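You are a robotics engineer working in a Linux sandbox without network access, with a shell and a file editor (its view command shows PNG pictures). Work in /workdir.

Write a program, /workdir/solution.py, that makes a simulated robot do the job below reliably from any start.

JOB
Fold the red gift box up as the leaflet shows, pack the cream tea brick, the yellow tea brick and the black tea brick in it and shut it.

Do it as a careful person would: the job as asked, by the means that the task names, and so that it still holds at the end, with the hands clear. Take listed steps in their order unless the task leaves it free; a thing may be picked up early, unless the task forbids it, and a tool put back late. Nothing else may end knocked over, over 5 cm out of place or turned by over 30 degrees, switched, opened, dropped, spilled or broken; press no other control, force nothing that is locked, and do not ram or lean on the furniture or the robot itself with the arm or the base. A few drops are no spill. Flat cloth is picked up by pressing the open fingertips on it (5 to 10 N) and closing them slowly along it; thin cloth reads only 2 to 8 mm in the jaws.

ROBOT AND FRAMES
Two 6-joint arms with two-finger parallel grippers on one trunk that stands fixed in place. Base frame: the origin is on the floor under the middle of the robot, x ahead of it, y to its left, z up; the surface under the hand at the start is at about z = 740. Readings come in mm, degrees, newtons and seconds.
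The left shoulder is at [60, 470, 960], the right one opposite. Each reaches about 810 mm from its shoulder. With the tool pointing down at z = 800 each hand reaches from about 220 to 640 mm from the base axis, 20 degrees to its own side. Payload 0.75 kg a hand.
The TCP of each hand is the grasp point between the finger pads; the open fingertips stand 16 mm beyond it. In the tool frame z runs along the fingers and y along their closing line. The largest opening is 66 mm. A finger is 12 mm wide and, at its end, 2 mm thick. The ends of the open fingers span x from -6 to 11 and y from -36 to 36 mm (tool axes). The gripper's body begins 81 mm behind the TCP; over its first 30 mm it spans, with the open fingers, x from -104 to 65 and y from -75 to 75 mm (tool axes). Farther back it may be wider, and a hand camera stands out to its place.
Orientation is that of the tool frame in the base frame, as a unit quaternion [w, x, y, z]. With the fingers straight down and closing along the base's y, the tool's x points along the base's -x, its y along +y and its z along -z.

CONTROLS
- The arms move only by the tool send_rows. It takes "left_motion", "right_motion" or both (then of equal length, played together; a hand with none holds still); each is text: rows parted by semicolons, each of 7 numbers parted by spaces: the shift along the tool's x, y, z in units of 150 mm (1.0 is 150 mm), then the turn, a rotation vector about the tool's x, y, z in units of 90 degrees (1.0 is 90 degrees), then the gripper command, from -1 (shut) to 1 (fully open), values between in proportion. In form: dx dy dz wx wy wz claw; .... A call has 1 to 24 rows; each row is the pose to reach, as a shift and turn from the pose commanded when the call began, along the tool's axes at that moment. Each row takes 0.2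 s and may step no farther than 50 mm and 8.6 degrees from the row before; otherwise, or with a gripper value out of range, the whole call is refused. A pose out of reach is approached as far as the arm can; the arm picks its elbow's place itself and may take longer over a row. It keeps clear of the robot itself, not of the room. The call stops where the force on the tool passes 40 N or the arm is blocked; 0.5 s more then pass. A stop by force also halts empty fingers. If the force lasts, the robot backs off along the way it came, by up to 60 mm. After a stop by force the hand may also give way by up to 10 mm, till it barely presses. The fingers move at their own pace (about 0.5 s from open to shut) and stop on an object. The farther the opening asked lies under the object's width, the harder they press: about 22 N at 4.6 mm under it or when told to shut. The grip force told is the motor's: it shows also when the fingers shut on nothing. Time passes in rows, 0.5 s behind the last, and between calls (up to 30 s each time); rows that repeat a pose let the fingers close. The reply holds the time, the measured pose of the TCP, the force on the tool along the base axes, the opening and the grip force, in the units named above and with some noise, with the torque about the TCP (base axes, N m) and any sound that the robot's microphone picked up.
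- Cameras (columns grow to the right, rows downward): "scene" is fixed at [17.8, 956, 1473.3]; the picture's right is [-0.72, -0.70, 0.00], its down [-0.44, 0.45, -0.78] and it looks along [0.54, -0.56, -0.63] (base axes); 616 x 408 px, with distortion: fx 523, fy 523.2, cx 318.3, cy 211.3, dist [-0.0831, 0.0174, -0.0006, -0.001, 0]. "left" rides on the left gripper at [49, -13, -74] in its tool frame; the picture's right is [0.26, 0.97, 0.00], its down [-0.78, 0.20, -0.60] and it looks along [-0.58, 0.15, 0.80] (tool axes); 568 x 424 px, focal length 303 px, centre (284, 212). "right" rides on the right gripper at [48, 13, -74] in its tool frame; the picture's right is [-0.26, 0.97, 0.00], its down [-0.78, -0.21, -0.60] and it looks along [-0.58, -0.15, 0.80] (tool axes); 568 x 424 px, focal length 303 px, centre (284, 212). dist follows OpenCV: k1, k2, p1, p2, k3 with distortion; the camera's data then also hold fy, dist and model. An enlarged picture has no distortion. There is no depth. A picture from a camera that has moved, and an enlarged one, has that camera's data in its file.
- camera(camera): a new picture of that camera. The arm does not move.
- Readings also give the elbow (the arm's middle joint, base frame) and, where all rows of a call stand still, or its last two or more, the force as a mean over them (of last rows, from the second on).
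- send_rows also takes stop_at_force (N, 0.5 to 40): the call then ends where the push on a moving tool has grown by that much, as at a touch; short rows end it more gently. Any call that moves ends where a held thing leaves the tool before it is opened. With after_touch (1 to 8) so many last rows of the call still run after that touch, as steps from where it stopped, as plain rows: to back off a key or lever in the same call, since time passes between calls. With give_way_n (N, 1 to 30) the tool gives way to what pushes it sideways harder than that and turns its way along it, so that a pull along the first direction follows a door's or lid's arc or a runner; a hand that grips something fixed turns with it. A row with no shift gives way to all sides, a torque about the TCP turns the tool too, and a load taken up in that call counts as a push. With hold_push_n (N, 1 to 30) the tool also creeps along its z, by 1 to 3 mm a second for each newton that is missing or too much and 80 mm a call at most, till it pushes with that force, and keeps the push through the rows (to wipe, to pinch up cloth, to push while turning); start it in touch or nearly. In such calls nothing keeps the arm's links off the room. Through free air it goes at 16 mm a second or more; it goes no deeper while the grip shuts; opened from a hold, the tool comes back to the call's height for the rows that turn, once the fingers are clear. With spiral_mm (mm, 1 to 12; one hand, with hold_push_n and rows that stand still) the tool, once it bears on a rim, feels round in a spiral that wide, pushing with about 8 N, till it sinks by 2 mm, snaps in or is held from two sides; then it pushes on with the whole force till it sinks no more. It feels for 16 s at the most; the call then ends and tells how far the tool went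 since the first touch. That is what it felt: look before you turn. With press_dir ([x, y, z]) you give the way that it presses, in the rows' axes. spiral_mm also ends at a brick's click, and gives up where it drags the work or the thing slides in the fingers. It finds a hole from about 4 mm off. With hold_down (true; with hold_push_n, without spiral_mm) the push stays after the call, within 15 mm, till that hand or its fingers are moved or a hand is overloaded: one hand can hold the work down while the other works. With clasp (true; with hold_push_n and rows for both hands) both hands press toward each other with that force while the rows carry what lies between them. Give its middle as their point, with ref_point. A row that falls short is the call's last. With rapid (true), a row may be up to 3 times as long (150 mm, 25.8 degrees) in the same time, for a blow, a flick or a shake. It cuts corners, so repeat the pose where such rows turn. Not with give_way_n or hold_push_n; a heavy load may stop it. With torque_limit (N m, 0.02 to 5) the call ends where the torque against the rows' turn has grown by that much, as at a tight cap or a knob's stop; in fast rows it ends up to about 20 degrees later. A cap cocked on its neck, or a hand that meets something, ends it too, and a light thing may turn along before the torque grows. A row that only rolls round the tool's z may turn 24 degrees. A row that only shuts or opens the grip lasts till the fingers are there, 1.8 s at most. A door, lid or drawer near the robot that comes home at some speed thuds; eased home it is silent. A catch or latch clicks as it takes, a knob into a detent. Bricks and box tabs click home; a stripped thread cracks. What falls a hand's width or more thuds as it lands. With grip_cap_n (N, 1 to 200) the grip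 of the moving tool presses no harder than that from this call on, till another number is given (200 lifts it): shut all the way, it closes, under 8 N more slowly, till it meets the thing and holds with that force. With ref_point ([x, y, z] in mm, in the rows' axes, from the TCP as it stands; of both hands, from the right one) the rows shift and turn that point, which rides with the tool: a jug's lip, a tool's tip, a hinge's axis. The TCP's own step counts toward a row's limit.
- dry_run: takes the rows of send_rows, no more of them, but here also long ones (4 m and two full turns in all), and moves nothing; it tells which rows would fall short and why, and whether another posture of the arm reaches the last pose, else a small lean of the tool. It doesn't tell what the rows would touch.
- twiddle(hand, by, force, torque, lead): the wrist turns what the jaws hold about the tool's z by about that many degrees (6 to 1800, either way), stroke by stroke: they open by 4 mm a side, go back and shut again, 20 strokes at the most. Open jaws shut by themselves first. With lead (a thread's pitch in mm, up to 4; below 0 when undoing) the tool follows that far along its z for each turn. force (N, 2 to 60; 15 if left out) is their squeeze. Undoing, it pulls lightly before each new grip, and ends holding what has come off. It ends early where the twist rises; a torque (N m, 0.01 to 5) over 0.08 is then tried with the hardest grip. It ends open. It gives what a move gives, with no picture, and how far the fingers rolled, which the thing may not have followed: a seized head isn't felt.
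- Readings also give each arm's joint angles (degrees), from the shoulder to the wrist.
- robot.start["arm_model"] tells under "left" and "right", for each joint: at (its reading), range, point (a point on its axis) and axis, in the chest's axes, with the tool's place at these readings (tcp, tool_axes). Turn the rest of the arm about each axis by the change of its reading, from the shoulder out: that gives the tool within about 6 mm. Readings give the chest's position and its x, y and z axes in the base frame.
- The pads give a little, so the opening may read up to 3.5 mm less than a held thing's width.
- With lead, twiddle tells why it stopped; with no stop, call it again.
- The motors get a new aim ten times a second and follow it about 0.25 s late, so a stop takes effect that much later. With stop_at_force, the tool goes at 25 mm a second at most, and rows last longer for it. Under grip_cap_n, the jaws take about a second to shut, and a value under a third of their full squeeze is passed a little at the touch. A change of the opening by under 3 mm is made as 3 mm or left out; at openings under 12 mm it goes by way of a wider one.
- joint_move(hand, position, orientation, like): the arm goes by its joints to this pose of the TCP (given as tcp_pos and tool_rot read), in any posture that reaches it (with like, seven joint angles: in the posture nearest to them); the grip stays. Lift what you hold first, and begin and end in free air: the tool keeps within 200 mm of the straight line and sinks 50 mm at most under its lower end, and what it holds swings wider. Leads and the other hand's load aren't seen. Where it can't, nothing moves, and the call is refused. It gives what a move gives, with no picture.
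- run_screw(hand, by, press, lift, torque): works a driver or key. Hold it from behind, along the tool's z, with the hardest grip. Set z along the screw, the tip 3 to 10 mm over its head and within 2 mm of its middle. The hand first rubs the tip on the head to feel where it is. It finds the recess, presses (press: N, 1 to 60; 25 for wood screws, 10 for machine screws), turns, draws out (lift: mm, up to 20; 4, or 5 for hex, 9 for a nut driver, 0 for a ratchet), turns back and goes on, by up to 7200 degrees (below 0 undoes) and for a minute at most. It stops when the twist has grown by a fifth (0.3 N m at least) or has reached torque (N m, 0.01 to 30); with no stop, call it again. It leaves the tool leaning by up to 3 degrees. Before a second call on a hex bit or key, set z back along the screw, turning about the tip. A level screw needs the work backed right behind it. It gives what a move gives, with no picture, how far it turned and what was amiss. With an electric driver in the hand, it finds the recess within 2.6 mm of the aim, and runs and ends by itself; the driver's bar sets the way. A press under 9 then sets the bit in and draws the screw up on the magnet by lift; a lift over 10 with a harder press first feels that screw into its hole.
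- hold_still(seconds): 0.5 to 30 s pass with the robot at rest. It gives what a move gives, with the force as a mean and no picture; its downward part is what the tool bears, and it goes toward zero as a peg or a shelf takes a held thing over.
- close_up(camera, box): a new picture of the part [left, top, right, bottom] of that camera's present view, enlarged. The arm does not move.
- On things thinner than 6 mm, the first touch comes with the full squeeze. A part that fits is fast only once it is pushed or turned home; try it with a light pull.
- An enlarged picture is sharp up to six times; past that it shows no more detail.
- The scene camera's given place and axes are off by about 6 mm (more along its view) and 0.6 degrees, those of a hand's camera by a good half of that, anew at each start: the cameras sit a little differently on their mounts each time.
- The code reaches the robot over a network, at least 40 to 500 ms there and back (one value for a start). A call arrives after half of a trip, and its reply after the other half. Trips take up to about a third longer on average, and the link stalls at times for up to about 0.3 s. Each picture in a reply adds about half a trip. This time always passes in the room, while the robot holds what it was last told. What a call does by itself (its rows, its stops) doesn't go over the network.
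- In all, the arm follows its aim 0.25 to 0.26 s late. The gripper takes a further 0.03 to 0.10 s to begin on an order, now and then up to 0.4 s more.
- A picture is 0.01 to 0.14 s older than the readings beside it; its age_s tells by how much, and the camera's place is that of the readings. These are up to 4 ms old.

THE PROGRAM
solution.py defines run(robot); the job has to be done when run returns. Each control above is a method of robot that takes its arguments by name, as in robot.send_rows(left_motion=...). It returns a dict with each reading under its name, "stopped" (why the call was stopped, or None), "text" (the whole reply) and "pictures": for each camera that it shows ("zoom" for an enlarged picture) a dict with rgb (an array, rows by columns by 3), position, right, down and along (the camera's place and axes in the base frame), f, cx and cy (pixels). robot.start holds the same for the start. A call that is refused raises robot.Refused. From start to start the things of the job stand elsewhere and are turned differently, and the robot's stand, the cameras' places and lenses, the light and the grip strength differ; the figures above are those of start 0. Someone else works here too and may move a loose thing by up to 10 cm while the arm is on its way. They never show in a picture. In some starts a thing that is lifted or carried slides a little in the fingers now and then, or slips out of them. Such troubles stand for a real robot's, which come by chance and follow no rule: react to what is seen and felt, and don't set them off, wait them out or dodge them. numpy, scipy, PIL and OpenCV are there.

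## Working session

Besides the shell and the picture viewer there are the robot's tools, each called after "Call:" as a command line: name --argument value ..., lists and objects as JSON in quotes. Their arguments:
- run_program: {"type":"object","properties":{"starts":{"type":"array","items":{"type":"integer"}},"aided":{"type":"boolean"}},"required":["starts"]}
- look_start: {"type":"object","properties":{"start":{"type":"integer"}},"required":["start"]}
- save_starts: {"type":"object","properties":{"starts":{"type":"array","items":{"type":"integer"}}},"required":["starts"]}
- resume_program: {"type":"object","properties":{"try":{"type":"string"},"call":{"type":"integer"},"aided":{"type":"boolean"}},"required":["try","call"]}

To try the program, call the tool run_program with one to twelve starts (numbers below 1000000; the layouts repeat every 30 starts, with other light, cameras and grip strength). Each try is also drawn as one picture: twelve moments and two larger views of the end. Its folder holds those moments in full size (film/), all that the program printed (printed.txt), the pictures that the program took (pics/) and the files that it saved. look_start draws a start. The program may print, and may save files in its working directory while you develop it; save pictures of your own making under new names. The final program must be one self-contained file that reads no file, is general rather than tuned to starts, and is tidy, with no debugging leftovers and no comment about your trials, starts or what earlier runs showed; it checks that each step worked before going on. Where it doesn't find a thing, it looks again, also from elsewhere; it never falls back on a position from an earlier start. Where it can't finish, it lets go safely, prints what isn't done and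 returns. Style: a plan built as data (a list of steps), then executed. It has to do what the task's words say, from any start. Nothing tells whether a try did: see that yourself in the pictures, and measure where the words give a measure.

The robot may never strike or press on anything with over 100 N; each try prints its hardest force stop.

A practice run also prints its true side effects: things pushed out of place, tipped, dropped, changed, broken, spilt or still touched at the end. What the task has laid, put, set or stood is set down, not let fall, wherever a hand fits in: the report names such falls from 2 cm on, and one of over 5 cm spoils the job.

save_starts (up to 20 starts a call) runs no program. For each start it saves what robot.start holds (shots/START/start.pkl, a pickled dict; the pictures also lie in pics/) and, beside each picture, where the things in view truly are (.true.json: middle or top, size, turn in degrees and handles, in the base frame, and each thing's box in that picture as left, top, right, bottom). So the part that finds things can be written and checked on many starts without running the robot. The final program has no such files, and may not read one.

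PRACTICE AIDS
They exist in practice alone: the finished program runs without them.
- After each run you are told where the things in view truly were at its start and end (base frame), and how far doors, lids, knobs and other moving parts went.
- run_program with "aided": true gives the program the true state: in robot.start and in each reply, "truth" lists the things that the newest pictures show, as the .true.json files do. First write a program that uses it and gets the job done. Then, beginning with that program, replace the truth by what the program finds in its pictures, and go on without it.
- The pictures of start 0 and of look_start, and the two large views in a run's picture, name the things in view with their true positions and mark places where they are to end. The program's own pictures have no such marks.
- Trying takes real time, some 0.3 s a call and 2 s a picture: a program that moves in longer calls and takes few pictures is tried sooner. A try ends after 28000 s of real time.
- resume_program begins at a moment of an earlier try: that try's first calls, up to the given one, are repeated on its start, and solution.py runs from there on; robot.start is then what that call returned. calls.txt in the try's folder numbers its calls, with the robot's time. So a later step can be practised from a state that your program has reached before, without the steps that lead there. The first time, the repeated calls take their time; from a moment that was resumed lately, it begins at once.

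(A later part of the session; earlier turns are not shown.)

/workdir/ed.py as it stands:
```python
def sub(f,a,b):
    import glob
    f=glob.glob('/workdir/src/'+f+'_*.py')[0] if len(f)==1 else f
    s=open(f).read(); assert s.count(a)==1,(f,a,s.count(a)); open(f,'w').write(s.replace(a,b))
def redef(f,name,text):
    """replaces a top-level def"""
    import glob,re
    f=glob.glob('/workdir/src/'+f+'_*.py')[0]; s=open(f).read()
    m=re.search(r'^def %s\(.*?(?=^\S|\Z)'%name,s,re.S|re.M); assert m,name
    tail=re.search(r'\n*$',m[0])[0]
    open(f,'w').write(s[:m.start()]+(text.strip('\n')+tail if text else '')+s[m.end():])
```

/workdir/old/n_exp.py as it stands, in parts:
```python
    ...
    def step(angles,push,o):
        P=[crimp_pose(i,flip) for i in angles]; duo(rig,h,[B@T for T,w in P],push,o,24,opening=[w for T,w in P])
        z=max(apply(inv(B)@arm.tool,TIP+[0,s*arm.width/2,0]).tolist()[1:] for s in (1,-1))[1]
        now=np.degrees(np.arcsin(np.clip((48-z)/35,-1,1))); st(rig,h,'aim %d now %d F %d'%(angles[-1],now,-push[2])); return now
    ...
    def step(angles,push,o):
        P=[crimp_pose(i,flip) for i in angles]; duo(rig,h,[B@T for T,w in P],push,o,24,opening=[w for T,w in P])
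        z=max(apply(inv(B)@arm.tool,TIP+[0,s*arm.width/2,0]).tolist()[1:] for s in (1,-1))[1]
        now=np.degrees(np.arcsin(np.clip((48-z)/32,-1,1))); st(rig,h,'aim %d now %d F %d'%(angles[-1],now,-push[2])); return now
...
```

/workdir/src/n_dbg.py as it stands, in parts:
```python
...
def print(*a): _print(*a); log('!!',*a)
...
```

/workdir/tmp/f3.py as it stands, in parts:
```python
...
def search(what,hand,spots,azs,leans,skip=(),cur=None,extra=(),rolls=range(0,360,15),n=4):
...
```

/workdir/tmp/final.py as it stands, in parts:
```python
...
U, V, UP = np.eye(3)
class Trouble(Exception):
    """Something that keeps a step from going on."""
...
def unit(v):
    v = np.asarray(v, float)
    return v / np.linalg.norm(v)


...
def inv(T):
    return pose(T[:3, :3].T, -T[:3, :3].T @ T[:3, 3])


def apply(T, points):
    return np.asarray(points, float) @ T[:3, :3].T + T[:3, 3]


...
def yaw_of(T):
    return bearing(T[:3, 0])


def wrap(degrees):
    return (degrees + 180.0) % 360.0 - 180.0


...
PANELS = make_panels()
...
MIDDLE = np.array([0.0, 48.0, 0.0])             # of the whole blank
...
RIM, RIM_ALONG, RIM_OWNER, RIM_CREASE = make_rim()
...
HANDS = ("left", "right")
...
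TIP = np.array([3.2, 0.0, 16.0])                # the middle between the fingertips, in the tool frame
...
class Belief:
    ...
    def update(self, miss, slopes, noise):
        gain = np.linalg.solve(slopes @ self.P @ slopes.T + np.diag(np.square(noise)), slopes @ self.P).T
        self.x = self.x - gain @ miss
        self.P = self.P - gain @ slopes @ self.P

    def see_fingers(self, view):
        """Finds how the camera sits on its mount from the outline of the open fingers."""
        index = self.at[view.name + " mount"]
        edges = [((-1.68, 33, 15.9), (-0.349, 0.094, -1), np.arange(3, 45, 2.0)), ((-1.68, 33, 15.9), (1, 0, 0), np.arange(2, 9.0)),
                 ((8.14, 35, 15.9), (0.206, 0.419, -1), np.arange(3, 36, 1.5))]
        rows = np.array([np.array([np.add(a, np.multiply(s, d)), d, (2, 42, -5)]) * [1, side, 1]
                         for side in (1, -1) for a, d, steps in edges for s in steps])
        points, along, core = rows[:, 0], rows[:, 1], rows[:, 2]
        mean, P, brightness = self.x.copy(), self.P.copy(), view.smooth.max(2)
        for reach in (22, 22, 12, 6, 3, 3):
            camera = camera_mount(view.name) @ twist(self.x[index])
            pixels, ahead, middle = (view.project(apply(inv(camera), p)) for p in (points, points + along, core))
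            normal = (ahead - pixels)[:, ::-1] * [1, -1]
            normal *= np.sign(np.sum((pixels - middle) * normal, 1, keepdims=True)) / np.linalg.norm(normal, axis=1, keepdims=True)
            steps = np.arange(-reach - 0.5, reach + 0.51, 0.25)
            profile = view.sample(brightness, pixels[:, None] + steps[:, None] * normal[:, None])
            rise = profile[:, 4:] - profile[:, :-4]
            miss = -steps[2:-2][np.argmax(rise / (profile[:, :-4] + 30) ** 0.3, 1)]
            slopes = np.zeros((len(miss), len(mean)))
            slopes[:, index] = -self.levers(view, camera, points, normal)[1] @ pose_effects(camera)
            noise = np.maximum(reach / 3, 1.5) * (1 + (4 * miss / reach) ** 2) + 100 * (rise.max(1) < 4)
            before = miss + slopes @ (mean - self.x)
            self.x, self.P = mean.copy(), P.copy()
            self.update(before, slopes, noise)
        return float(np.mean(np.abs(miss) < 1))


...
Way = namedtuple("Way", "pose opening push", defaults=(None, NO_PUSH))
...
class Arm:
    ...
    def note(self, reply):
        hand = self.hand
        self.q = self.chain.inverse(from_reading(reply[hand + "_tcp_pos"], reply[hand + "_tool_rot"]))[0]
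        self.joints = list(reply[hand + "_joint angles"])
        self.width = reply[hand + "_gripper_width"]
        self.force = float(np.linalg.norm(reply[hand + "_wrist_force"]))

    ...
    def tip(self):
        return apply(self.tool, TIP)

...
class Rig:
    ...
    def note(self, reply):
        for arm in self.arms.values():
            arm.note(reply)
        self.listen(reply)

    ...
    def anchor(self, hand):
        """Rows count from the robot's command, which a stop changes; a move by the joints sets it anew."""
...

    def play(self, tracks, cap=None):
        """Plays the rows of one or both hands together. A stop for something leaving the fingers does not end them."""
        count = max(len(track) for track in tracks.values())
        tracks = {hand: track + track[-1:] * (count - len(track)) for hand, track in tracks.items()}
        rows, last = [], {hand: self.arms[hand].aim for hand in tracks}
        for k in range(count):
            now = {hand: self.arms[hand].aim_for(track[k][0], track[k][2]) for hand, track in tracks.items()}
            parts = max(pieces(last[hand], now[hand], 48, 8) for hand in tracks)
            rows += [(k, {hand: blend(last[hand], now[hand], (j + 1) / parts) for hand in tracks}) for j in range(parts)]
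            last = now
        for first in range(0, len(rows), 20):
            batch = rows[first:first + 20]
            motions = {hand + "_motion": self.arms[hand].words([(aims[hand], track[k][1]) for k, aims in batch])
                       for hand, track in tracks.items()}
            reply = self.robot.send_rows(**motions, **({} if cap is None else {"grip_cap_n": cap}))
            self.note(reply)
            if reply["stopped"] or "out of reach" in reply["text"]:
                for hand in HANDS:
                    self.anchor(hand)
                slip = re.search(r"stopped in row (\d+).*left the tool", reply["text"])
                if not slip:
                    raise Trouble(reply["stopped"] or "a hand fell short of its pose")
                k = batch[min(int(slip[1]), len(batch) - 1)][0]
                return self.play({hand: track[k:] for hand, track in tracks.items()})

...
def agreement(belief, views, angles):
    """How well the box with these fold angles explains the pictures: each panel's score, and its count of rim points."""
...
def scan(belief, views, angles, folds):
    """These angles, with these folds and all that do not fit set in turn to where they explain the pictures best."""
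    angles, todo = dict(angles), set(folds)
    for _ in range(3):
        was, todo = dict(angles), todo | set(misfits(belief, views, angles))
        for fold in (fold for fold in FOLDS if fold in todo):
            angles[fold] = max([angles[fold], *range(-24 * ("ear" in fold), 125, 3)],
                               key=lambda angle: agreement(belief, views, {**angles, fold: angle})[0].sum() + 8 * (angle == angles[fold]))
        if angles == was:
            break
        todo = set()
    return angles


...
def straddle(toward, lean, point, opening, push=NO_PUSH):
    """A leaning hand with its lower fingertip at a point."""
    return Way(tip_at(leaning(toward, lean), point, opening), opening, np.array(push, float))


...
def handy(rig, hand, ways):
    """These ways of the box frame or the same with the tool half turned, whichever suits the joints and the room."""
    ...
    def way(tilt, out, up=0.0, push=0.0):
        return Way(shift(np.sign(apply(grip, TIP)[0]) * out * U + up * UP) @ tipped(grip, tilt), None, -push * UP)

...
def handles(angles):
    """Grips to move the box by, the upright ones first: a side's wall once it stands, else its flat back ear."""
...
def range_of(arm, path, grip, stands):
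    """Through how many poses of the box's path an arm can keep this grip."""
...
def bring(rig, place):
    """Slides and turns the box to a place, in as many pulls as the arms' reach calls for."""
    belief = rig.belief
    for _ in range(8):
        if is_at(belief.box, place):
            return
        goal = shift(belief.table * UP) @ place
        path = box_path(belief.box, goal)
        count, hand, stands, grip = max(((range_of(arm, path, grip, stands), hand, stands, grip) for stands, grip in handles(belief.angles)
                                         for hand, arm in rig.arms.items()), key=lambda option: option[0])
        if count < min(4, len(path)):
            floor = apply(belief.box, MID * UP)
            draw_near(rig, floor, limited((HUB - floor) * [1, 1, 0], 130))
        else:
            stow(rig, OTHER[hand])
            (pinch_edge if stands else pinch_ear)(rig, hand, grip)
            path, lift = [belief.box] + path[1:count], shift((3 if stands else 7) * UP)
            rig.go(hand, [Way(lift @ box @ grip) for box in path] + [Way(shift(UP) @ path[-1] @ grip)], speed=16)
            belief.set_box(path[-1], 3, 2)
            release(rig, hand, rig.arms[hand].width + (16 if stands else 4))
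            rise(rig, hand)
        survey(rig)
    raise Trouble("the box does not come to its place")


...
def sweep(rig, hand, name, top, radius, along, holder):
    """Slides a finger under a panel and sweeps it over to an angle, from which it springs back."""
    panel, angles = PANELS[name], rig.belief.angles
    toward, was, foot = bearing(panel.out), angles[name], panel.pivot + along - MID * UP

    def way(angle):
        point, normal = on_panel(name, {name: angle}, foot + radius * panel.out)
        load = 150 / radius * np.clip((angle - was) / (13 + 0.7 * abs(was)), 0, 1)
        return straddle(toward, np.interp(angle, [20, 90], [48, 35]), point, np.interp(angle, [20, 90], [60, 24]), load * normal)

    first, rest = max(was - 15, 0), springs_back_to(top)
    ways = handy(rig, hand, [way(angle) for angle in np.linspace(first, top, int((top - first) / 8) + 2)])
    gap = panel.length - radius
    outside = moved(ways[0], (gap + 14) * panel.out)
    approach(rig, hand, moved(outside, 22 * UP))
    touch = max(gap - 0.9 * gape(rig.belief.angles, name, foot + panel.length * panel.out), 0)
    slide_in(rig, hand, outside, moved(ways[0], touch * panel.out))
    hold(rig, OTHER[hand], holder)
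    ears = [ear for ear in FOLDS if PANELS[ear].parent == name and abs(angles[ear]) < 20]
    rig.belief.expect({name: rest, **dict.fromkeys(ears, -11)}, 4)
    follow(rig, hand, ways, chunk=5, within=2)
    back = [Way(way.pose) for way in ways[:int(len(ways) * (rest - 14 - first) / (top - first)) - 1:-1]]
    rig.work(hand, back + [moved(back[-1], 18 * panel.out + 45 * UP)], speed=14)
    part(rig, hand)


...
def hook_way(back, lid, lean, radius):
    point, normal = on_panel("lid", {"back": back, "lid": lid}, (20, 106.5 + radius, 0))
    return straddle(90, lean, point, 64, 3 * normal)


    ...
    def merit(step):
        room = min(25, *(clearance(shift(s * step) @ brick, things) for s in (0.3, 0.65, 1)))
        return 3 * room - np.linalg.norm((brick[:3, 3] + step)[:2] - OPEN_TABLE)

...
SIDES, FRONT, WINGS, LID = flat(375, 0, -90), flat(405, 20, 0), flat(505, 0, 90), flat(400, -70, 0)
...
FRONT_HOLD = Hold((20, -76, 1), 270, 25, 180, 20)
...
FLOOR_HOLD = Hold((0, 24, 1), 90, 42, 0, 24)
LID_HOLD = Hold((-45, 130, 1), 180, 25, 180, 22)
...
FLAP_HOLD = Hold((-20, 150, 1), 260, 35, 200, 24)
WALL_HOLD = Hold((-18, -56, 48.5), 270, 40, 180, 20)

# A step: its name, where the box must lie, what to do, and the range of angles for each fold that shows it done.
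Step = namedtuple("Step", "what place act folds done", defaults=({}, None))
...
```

```bash
cd /workdir && python3 - <<'E'
from ed import *
sub('g','''            reply = self.robot.send_rows(**motions, **({} if cap is None else {"grip_cap_n": cap}))
            self.note(reply)
            if reply["stopped"] or "out of reach" in reply["text"]:
                for hand in HANDS:
                    self.anchor(hand)
                slip = re.search(r"stopped in row (\\d+).*left the tool", reply["text"])
                if not slip:
                    raise Trouble(reply["stopped"] or "a hand fell short of its pose")
''','''            stopped, text = self.send(**motions, **({} if cap is None else {"grip_cap_n": cap}))
            if stopped or "out of reach" in text:
                for hand in HANDS:
                    self.anchor(hand)
                slip = re.search(r"stopped in row (\\d+).*left the tool", text)
                if not slip:
                    raise Trouble(stopped or "a hand fell short of its pose")
''')
sub('g','''    def play(self, tracks, cap=None):''','''    def send(self, **rows):
        """Sends rows; returns why they were stopped or refused, if they were, and the reply's text."""
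        try:
            reply = self.robot.send_rows(**rows)
        except self.robot.Refused as refusal:
            return f"a move was refused: {refusal}", ""
        self.note(reply)
        return reply["stopped"], reply["text"]

    def play(self, tracks, cap=None):''')
sub('f','''            self.update(before, slopes, noise)
        return float(np.mean(np.abs(miss) < 1))
''','''            self.update(before, slopes, noise)
''')
sub('i','''        count, hand, stands, grip = max(((range_of(arm, path, grip, stands), hand, stands, grip) for stands, grip in handles(belief.angles)
                                         for hand, arm in rig.arms.items()), key=lambda option: option[0])
''','''        options = [(range_of(arm, path, grip, stands), hand, stands, grip)
                   for stands, grip in handles(belief.angles) for hand, arm in rig.arms.items()]
        count, hand, stands, grip = max(options, key=lambda option: option[0], default=(0, None, None, None))
''')
sub('j','''    back = [Way(way.pose) for way in ways[:int(len(ways) * (rest - 14 - first) / (top - first)) - 1:-1]]
''','''    free = max(int(len(ways) * (rest - 14 - first) / (top - first)), 0)
    back = [Way(way.pose) for way in reversed(ways[free:])]
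''')
E
grep -n "Spy\b" src/n_dbg.py | head -2; awk 'length>128 {print FILENAME":"FNR": "$0}' src/[a-k]_*.py
```

```text
10:class Spy:
52:    rig=Rig.__new__(Rig); rig.__dict__.update(rd); rig.robot=robot and Spy(robot,n)
src/d_fit.py:11:             rows += [(start + run * (k + 0.5) / count + z * UP, unit(run), index, crease) for k in range(count) for z in (0, CARD)]
src/d_fit.py:28: RIM_SLIT = ~RIM_CREASE & (np.abs(np.abs(RIM[:, 0]) - 103) < 3) & (np.abs(RIM_ALONG[:, 1]) > 0.99)      # too dark to see from afar
src/d_fit.py:149:     return cv2.warpAffine(pattern, np.c_[turn, 8 * 44 - turn @ [44, 44]], (89, 89), flags=cv2.INTER_LINEAR | cv2.WARP_INVERSE_MAP)
src/d_fit.py:187:     """Maps of dark strokes and of light ones, each with the bricks that are printed so; light strokes blur into broad patches."""
src/e_arm.py:72:         q[3:] = np.degrees([m * np.arctan2(W[1, 0], -W[2, 0]), np.arccos(np.clip(W[0, 0], -1, 1)), m * np.arctan2(W[0, 1], W[0, 2])])
src/f_belief.py:189:         edges = [((-1.68, 33, 15.9), (-0.349, 0.094, -1), np.arange(3, 45, 2.0)), ((-1.68, 33, 15.9), (1, 0, 0), np.arange(2, 9.0)),
src/f_belief.py:199:             normal *= np.sign(np.sum((pixels - middle) * normal, 1, keepdims=True)) / np.linalg.norm(normal, axis=1, keepdims=True)
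src/h_look.py:144:     return [name for name, score, count in zip(PANELS, *agreement(belief, views, angles)) if name in belief.free and score < 0.15 * count - 1.5]
src/h_look.py:154:                                key=lambda angle: agreement(belief, views, {**angles, fold: angle})[0].sum() + 8 * (angle == angles[fold]))
src/h_look.py:177:         angles = max(({**angles, **dict(zip(pair, values))} for values in product(range(0, 121, 6), repeat=len(pair))), key=coverage)
src/h_look.py:218:         belief.expect({fold: angles[fold] for fold in belief.free if fold in folds or bent(angles, fold) or bent(belief.angles, fold)}, 3)
src/i_moves.py:249:     return np.linalg.norm(apply(box, MIDDLE)[:2] - apply(place, MIDDLE)[:2]) < mm and abs(wrap(yaw_of(box) - yaw_of(place))) < degrees
src/j_folds.py:27:     ways = handy(rig, side, [Way(about(panel.pivot - MID * UP, panel.axis, angle) @ grip, 0, -4 * UP) for angle in range(0, top + 1, 4)])
src/j_folds.py:45:         return straddle(toward, np.interp(angle, [20, 90], [48, 35]), point, np.interp(angle, [20, 90], [60, 24]), load * normal)
src/j_folds.py:102:     ways = handy(rig, "left", [Way(about(panel.pivot, panel.axis, -angle) @ grip, 0, -3 * UP) for angle in np.linspace(0, top, 7)])
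src/j_folds.py:143:     inner = (v + np.interp(hang, [-40, 0], [4, 7]) - back / 3 + radius * c + 1.5 * s, np.interp(hang, [-40, 0], [51, 46.5]) - radius * s + 1.5 * c)
src/j_folds.py:156:     over = [straddle(270, lean, (0, -65.5, 33), opening, 6 * V) for lean, opening in ((46, 64), (52, 64), (59, 64), (59, 56), (59, 50), (59, 50))]
src/j_folds.py:173:     belief.expect({"front": 90, "top": 80, "inner": 100, "left side": 89, "right side": 89, "left front ear": 89, "right front ear": 89}, 3)
src/j_folds.py:234:     ways = [hook_way(angle, lid + min((angle - back) / 2, 12), np.interp(angle, [0, 40], [42, 50]), np.interp(angle, [back, 60], [103, 92]))
src/j_folds.py:236:     ways = handy(rig, "left", ways + [hook_way(90, angle, 50, np.interp(angle, [20, 50], [92, 84])) for angle in np.linspace(25, 52, 5)])
src/j_folds.py:275:     upper, lower = sorted((apply(inv(box) @ arm.tool, TIP + side * arm.width / 2 * V) for side in (1, -1)), key=lambda tip: tip[1])
src/j_folds.py:470:     """Carries a brick to one of the places that the others leave, which `aim` may correct. If something is amiss there, it goes back."""
src/k_plan.py:38:         plan += [Step(f"square the {side} back ear", SIDES, partial(flatten_ear, side=side, holder=holder), {side + " back ear": (85, 105)})]
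src/k_plan.py:39:     plan += [Step("start the front wall", FRONT, partial(start_crease, crease="front", top=32, side="left", holder=FRONT_HOLD), {"front": (3.5, 110)}),
src/k_plan.py:41:              Step("lock the front wall", FRONT, partial(lock_front, holder=FLOOR_HOLD), {"front": (80, 100), "top": (80, 100), "inner": (80, 100)},
src/k_plan.py:43:              Step("start the lid", WINGS, partial(start_crease, crease="lid", top=33, side="right", holder=LID_HOLD), {"lid": (3.5, 60)})]
src/k_plan.py:48:     plan += [Step("fold the flap up", LID, partial(sweep, hand="left", name="flap", top=100, radius=27, along=0 * U, holder=FLAP_HOLD),
src/k_plan.py:54:              Step("tuck the lid in", LID, partial(shut, holder=WALL_HOLD), {"back": (80, 98), "lid": (79, 102), "flap": (50, 125)}),
src/k_plan.py:80:     return all(low <= angles[fold] <= high for fold, (low, high) in step.folds.items()) and (step.done is None or step.done(rig))
```

```bash
cd /workdir && cat src/[a-k]_*.py > tmp/before.py && python3 - <<'E'
from ed import *
def brk(f,at,indent):
    """break a line at the | mark"""
    a,b=at.split('|'); sub(f,a+' '+b,a+'\n'+' '*indent+b)
brk('d',"unit(run), index, crease)|for k in range(count) for z",21)
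sub('d',"RIM_SLIT = ~RIM_CREASE & (np.abs(np.abs(RIM[:, 0]) - 103) < 3) & (np.abs(RIM_ALONG[:, 1]) > 0.99)      # too dark to see from afar",
 "# The slits beside the ears, which are too dark to see from afar.\nRIM_SLIT = ~RIM_CREASE & (np.abs(np.abs(RIM[:, 0]) - 103) < 3) & (np.abs(RIM_ALONG[:, 1]) > 0.99)")
brk('d',"turn @ [44, 44]], (89, 89),|flags=",26)
sub('d','"""Maps of dark strokes and of light ones, each with the bricks that are printed so; light strokes blur into broad patches."""','"""Maps of dark strokes and of light ones, which blur into broad patches; each with the bricks that are printed so."""')
brk('e',"np.arccos(np.clip(W[0, 0], -1, 1)),|m * np.arctan2(W[0, 1]",28)
brk('f',"np.arange(3, 45, 2.0)),|((-1.68, 33, 15.9), (1, 0, 0)",17)
sub('f',"            normal *= np.sign(np.sum((pixels - middle) * normal, 1, keepdims=True)) / np.linalg.norm(normal, axis=1, keepdims=True)",
 "            outward = np.sign(np.sum((pixels - middle) * normal, 1, keepdims=True))\n            normal *= outward / np.linalg.norm(normal, axis=1, keepdims=True)")
brk('h',"zip(PANELS, *agreement(belief, views, angles))|if name in belief.free",12)
sub('h','''            angles[fold] = max([angles[fold], *range(-24 * ("ear" in fold), 125, 3)],
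                               key=lambda angle: agreement(belief, views, {**angles, fold: angle})[0].sum() + 8 * (angle == angles[fold]))
''','''            angles[fold] = max([angles[fold], *range(-24 * ("ear" in fold), 125, 3)], key=partial(merit, fold))
''')
sub('h','''    angles, todo = dict(angles), set(folds)
''','''    def merit(fold, angle):
        return agreement(belief, views, {**angles, fold: angle})[0].sum() + 8 * (angle == angles[fold])

    angles, todo = dict(angles), set(folds)
''')
sub('h',"        angles = max(({**angles, **dict(zip(pair, values))} for values in product(range(0, 121, 6), repeat=len(pair))), key=coverage)",
 "        options = [{**angles, **dict(zip(pair, values))} for values in product(range(0, 121, 6), repeat=len(pair))]\n        angles = max(options, key=coverage)")
brk('h',"{fold: angles[fold] for fold in belief.free|if fold in folds",23)
sub('i',"    return np.linalg.norm(apply(box, MIDDLE)[:2] - apply(place, MIDDLE)[:2]) < mm and abs(wrap(yaw_of(box) - yaw_of(place))) < degrees",
 "    away = np.linalg.norm(apply(box, MIDDLE)[:2] - apply(place, MIDDLE)[:2])\n    return away < mm and abs(wrap(yaw_of(box) - yaw_of(place))) < degrees")
brk('j',"@ grip, 0, -4 * UP)|for angle in range(0, top + 1, 4)",29)
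sub('j',"        return straddle(toward, np.interp(angle, [20, 90], [48, 35]), point, np.interp(angle, [20, 90], [60, 24]), load * normal)",
 "        lean, opening = np.interp(angle, [20, 90], [48, 35]), np.interp(angle, [20, 90], [60, 24])\n        return straddle(toward, lean, point, opening, load * normal)")
brk('j',"@ grip, 0, -3 * UP)|for angle in np.linspace(0, top, 7)",31)
brk('j',"radius * c + 1.5 * s,|np.interp(hang, [-40, 0], [51",13)
brk('j',"opening, 6 * V)|for lean, opening in",12)
brk('j','"inner": 100,|"left side": 89',19)
brk('j',"np.interp(angle, [0, 40], [42, 50]),|np.interp(angle, [back, 60]",21)
sub('j','''    ways = handy(rig, "left", ways + [hook_way(90, angle, 50, np.interp(angle, [20, 50], [92, 84])) for angle in np.linspace(25, 52, 5)])''',
 '''    ways += [hook_way(90, angle, 50, np.interp(angle, [20, 50], [92, 84])) for angle in np.linspace(25, 52, 5)]
    ways = handy(rig, "left", ways)''')
sub('j',"    upper, lower = sorted((apply(inv(box) @ arm.tool, TIP + side * arm.width / 2 * V) for side in (1, -1)), key=lambda tip: tip[1])",
 "    tips = [apply(inv(box) @ arm.tool, TIP + side * arm.width / 2 * V) for side in (1, -1)]\n    upper, lower = sorted(tips, key=lambda tip: tip[1])")
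sub('j','''"""Carries a brick to one of the places that the others leave, which `aim` may correct. If something is amiss there, it goes back."""''',
 '''"""Carries a brick to one of the places that the others leave, which `aim` may correct.

    If something is amiss there, the brick goes back to where it lay.
    """''')
brk('k','partial(flatten_ear, side=side, holder=holder),|{side + " back ear"',22)
brk('k','holder=FRONT_HOLD),|{"front": (3.5',18)
sub('k','''partial(lock_front, holder=FLOOR_HOLD), {"front": (80, 100), "top": (80, 100), "inner": (80, 100)},
                  lambda rig''','''partial(lock_front, holder=FLOOR_HOLD),
                  {"front": (80, 100), "top": (80, 100), "inner": (80, 100)}, lambda rig''')
brk('k','holder=LID_HOLD),|{"lid": (3.5',18)
sub('k','''    plan += [Step("fold the flap up", LID, partial(sweep, hand="left", name="flap", top=100, radius=27, along=0 * U, holder=FLAP_HOLD),
                  {"flap": (35, 100)}),''','''    act = partial(sweep, hand="left", name="flap", top=100, radius=27, along=0 * U, holder=FLAP_HOLD)
    plan += [Step("fold the flap up", LID, act, {"flap": (35, 100)}),''')
brk('k','partial(shut, holder=WALL_HOLD),|{"back": (80, 98)',18)
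sub('k',"    return all(low <= angles[fold] <= high for fold, (low, high) in step.folds.items()) and (step.done is None or step.done(rig))",
 "    folded = all(low <= angles[fold] <= high for fold, (low, high) in step.folds.items())\n    return folded and (step.done is None or step.done(rig))")
sub('k',"# A step: its name, where the box must lie, what to do, and the range of angles for each fold that shows it done.",
 "# A step: its name, where the box must lie, what to do, the range of angles for each fold that shows it done, and a further check.".replace(", and a further check.",",\n# and a further check if it needs one."))
E
cat src/[a-k]_*.py > tmp/final.py; awk 'length>128' tmp/final.py; python3 -c "
import sys; sys.path.insert(0,'tmp'); import final; print(len(final.PLAN)); print([s.what for s in final.PLAN])"; grep -n -i "trial\|earlier run\|start [0-9]\|debug\|TODO\|truth" tmp/final.py; wc tmp/final.py
```

```text
29
['find the blank', 'lay the first brick aside', 'lay the second brick aside', 'lay the third brick aside', 'calibrate the arms at the work place', 'start the left side', 'start the right side', 'fold the left side up', 'fold the right side up', 'turn the left front ear in', 'turn the left back ear in', 'square the left back ear', 'turn the right front ear in', 'turn the right back ear in', 'square the right back ear', 'start the front wall', 'bend the inner wall', 'lock the front wall', 'start the lid', 'fold the left wing up', 'fold the right wing up', 'fold the flap up', 'raise the back wall', 'pack the cream brick', 'pack the yellow brick', 'pack the black brick', 'check the bricks', 'tuck the lid in', 'press the lid flush']
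1141:    angles, todo = dict(angles), set(folds)
1143:        was, todo = dict(angles), todo | set(misfits(belief, views, angles))
1144:        for fold in (fold for fold in FOLDS if fold in todo):
1148:        todo = set()
  2205  13203 101422 tmp/final.py
```

```bash
cd /workdir && cp tmp/final.py solution.py && mkdir -p snap/088 && cp src/* solution.py snap/088/
```

```text
(no output)
```

Call:
run_program --starts '[34,42]'

```text
start 34: the program ran to its end; ended at 1628 s after 883 calls; force stops 0; side effects: none; picture: runs/088_start34/film.png
truly, at the start (base frame, mm): red gift box middle [361.0, 93.0, 741.0], turned 20.0 degrees; tea brick middle [420.0, -109.0, 749.0], turned 86.0 degrees; red gift box inside top [360.0, 95.0, 743.0], turned 20.0 degrees; tea brick middle [320.0, -192.0, 749.0], turned 137.0 degrees; tea brick middle [551.0, -73.0, 749.0], turned 56.0 degrees; red gift box back wall middle [332.0, 172.0, 741.0], turned to -0.0 degrees (shut 90.0, open 0.0); red gift box lid middle [306.0, 247.0, 741.0], turned to -0.0 degrees (shut 90.0, open 0.0); red gift box left front ear middle [273.0, -30.0, 741.0], turned to -0.0 degrees (shut 90.0, open 0.0); red gift box inner wall middle [406.0, -35.0, 741.0], turned to -0.0 degrees (shut 90.0, open 0.0); red gift box left back ear middle [216.0, 130.0, 741.0], turned to 0.0 degrees (shut 90.0, open 0.0); red gift box wall top middle [398.0, -11.0, 741.0], turned to -0.0 degrees (shut 90.0, open 0.0); red gift box left side middle [244.0, 51.0, 741.0], turned to 0.0 degrees (shut 90.0, open 0.0); red gift box right back ear middle [449.0, 213.0, 741.0], turned to 0.0 degrees (shut 90.0, open 0.0); red gift box left lid wing middle [198.0, 211.0, 741.0], turned to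 0.0 degrees (shut 90.0, open 0.0); red gift box front wall middle [389.0, 14.0, 741.0], turned to -0.0 degrees (shut 90.0, open 0.0); red gift box right side middle [478.0, 135.0, 741.0], turned to 0.0 degrees (shut 90.0, open 0.0)
truly, at the end (base frame, mm): red gift box middle [408.0, -79.0, 741.0], turned 0.0 degrees; red gift box wall top middle [408.0, -138.0, 787.0], turned to 86.4 degrees (shut 90.0, open 0.0); red gift box left lid wing middle [311.0, -75.0, 770.0], turned to 91.6 degrees (shut 90.0, open 0.0); red gift box left side middle [306.0, -79.0, 764.0], turned to 89.3 degrees (shut 90.0, open 0.0); red gift box lid flap middle [408.0, -129.0, 768.0], turned to 86.4 degrees (shut 90.0, open 0.0); red gift box front wall middle [408.0, -141.0, 764.0], turned to 89.3 degrees (shut 90.0, open 0.0); red gift box inner wall middle [408.0, -134.0, 765.0], turned to 92.6 degrees (shut 90.0, open 0.0); red gift box lid middle [408.0, -72.0, 786.0], turned to 93.1 degrees (shut 90.0, open 0.0); red gift box back wall middle [408.0, -17.0, 764.0], turned to 87.2 degrees (shut 90.0, open 0.0); red gift box right side middle [509.0, -79.0, 764.0], turned to 89.9 degrees (shut 90.0, open 0.0); leaflet middle [751.0, 459.0, 873.0], turned -76.0 degrees
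truly, parts that move: red gift box back wall turns from 90 (shut) to 0 (open) degrees: -0 at the start, -1.2 to 90.7 on the way, 87.2 at the end; red gift box lid turns from 90 (shut) to 0 (open) degrees: -0 at the start, -0 to 93.1 on the way, 93.1 at the end; red gift box left front ear turns from 90 (shut) to 0 (open) degrees: -0 at the start, -37 to 147.9 on the way, 89.6 at the end; red gift box inner wall turns from 90 (shut) to 0 (open) degrees: -0 at the start, -0 to 111.7 on the way, 92.6 at the end; red gift box left back ear turns from 90 (shut) to 0 (open) degrees: 0 at the start, -36.9 to 172 on the way, 89.3 at the end; red gift box wall top turns from 90 (shut) to 0 (open) degrees: -0 at the start, -0 to 98.3 on the way, 86.4 at the end; red gift box left side turns from 90 (shut) to 0 (open) degrees: 0 at the start, -1.4 to 149.4 on the way, 89.3 at the end; red gift box right back ear turns from 90 (shut) to 0 (open) degrees: 0 at the start, -46.8 to 172 on the way, 89.3 at the end
The box is folded, packed and shut.

start 42: the program ran to its end; ended at 1558 s after 889 calls; force stops 0; side effects: none; picture: runs/088_start42/film.png
truly, at the start (base frame, mm): red gift box middle [406.0, 112.0, 741.0], turned 31.0 degrees; tea brick middle [551.0, -61.0, 749.0], turned 58.0 degrees; red gift box inside top [405.0, 113.0, 743.0], turned 31.0 degrees; tea brick middle [279.0, -153.0, 749.0], turned 10.0 degrees; tea brick middle [368.0, -188.0, 749.0], turned 105.0 degrees; red gift box left front ear middle [343.0, -26.0, 741.0], turned to -0.0 degrees (shut 90.0, open 0.0); red gift box left back ear middle [257.0, 121.0, 741.0], turned to 0.0 degrees (shut 90.0, open 0.0); red gift box left side middle [299.0, 49.0, 741.0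], turned to 0.0 degrees (shut 90.0, open 0.0); red gift box inner wall middle [475.0, -5.0, 741.0], turned to -0.0 degrees (shut 90.0, open 0.0); red gift box wall top middle [462.0, 17.0, 741.0], turned to -0.0 degrees (shut 90.0, open 0.0); red gift box left lid wing middle [224.0, 197.0, 741.0], turned to 0.0 degrees (shut 90.0, open 0.0); red gift box front wall middle [449.0, 39.0, 741.0], turned to -0.0 degrees (shut 90.0, open 0.0); red gift box back wall middle [363.0, 185.0, 741.0], turned to -0.0 degrees (shut 90.0, open 0.0); red gift box lid middle [323.0, 253.0, 741.0], turned to -0.0 degrees (shut 90.0, open 0.0); red gift box lid flap middle [285.0, 317.0, 741.0], turned to 0.0 degrees (shut 90.0, open 0.0); red gift box right back ear middle [470.0, 247.0, 741.0], turned to 0.0 degrees (shut 90.0, open 0.0)
truly, at the end (base frame, mm): red gift box middle [401.0, -68.0, 741.0], turned 4.0 degrees; red gift box wall top middle [405.0, -126.0, 787.0], turned to 88.8 degrees (shut 90.0, open 0.0); red gift box left lid wing middle [305.0, -70.0, 770.0], turned to 91.9 degrees (shut 90.0, open 0.0); red gift box left side middle [300.0, -75.0, 764.0], turned to 90.8 degrees (shut 90.0, open 0.0); red gift box lid flap middle [405.0, -118.0, 768.0], turned to 86.4 degrees (shut 90.0, open 0.0); red gift box front wall middle [406.0, -130.0, 764.0], turned to 89.3 degrees (shut 90.0, open 0.0); red gift box inner wall middle [405.0, -122.0, 765.0], turned to 90.3 degrees (shut 90.0, open 0.0); red gift box lid middle [401.0, -61.0, 786.0], turned to 93.1 degrees (shut 90.0, open 0.0); red gift box back wall middle [397.0, -5.0, 764.0], turned to 87.2 degrees (shut 90.0, open 0.0); red gift box right side middle [502.0, -60.0, 764.0], turned to 91.1 degrees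 (shut 90.0, open 0.0); leaflet middle [700.0, 476.0, 873.0], turned -91.0 degrees
truly, parts that move: red gift box left front ear turns from 90 (shut) to 0 (open) degrees: -0 at the start, -33.9 to 124.9 on the way, 89.6 at the end; red gift box left back ear turns from 90 (shut) to 0 (open) degrees: 0 at the start, -33.9 to 172 on the way, 89.4 at the end; red gift box left side turns from 90 (shut) to 0 (open) degrees: 0 at the start, -1.4 to 148.6 on the way, 90.8 at the end; red gift box inner wall turns from 90 (shut) to 0 (open) degrees: -0 at the start, -0 to 109.2 on the way, 90.3 at the end; red gift box wall top turns from 90 (shut) to 0 (open) degrees: -0 at the start, -0 to 98.3 on the way, 88.8 at the end; red gift box left lid wing turns from 90 (shut) to 0 (open) degrees: 0 at the start, 0 to 172 on the way, 91.9 at the end; red gift box front wall turns from 90 (shut) to 0 (open) degrees: -0 at the start, -0 to 90.6 on the way, 89.3 at the end; red gift box back wall turns from 90 (shut) to 0 (open) degrees: -0 at the start, -1.2 to 90.6 on the way, 87.2 at the end
The box is folded, packed and shut.
```

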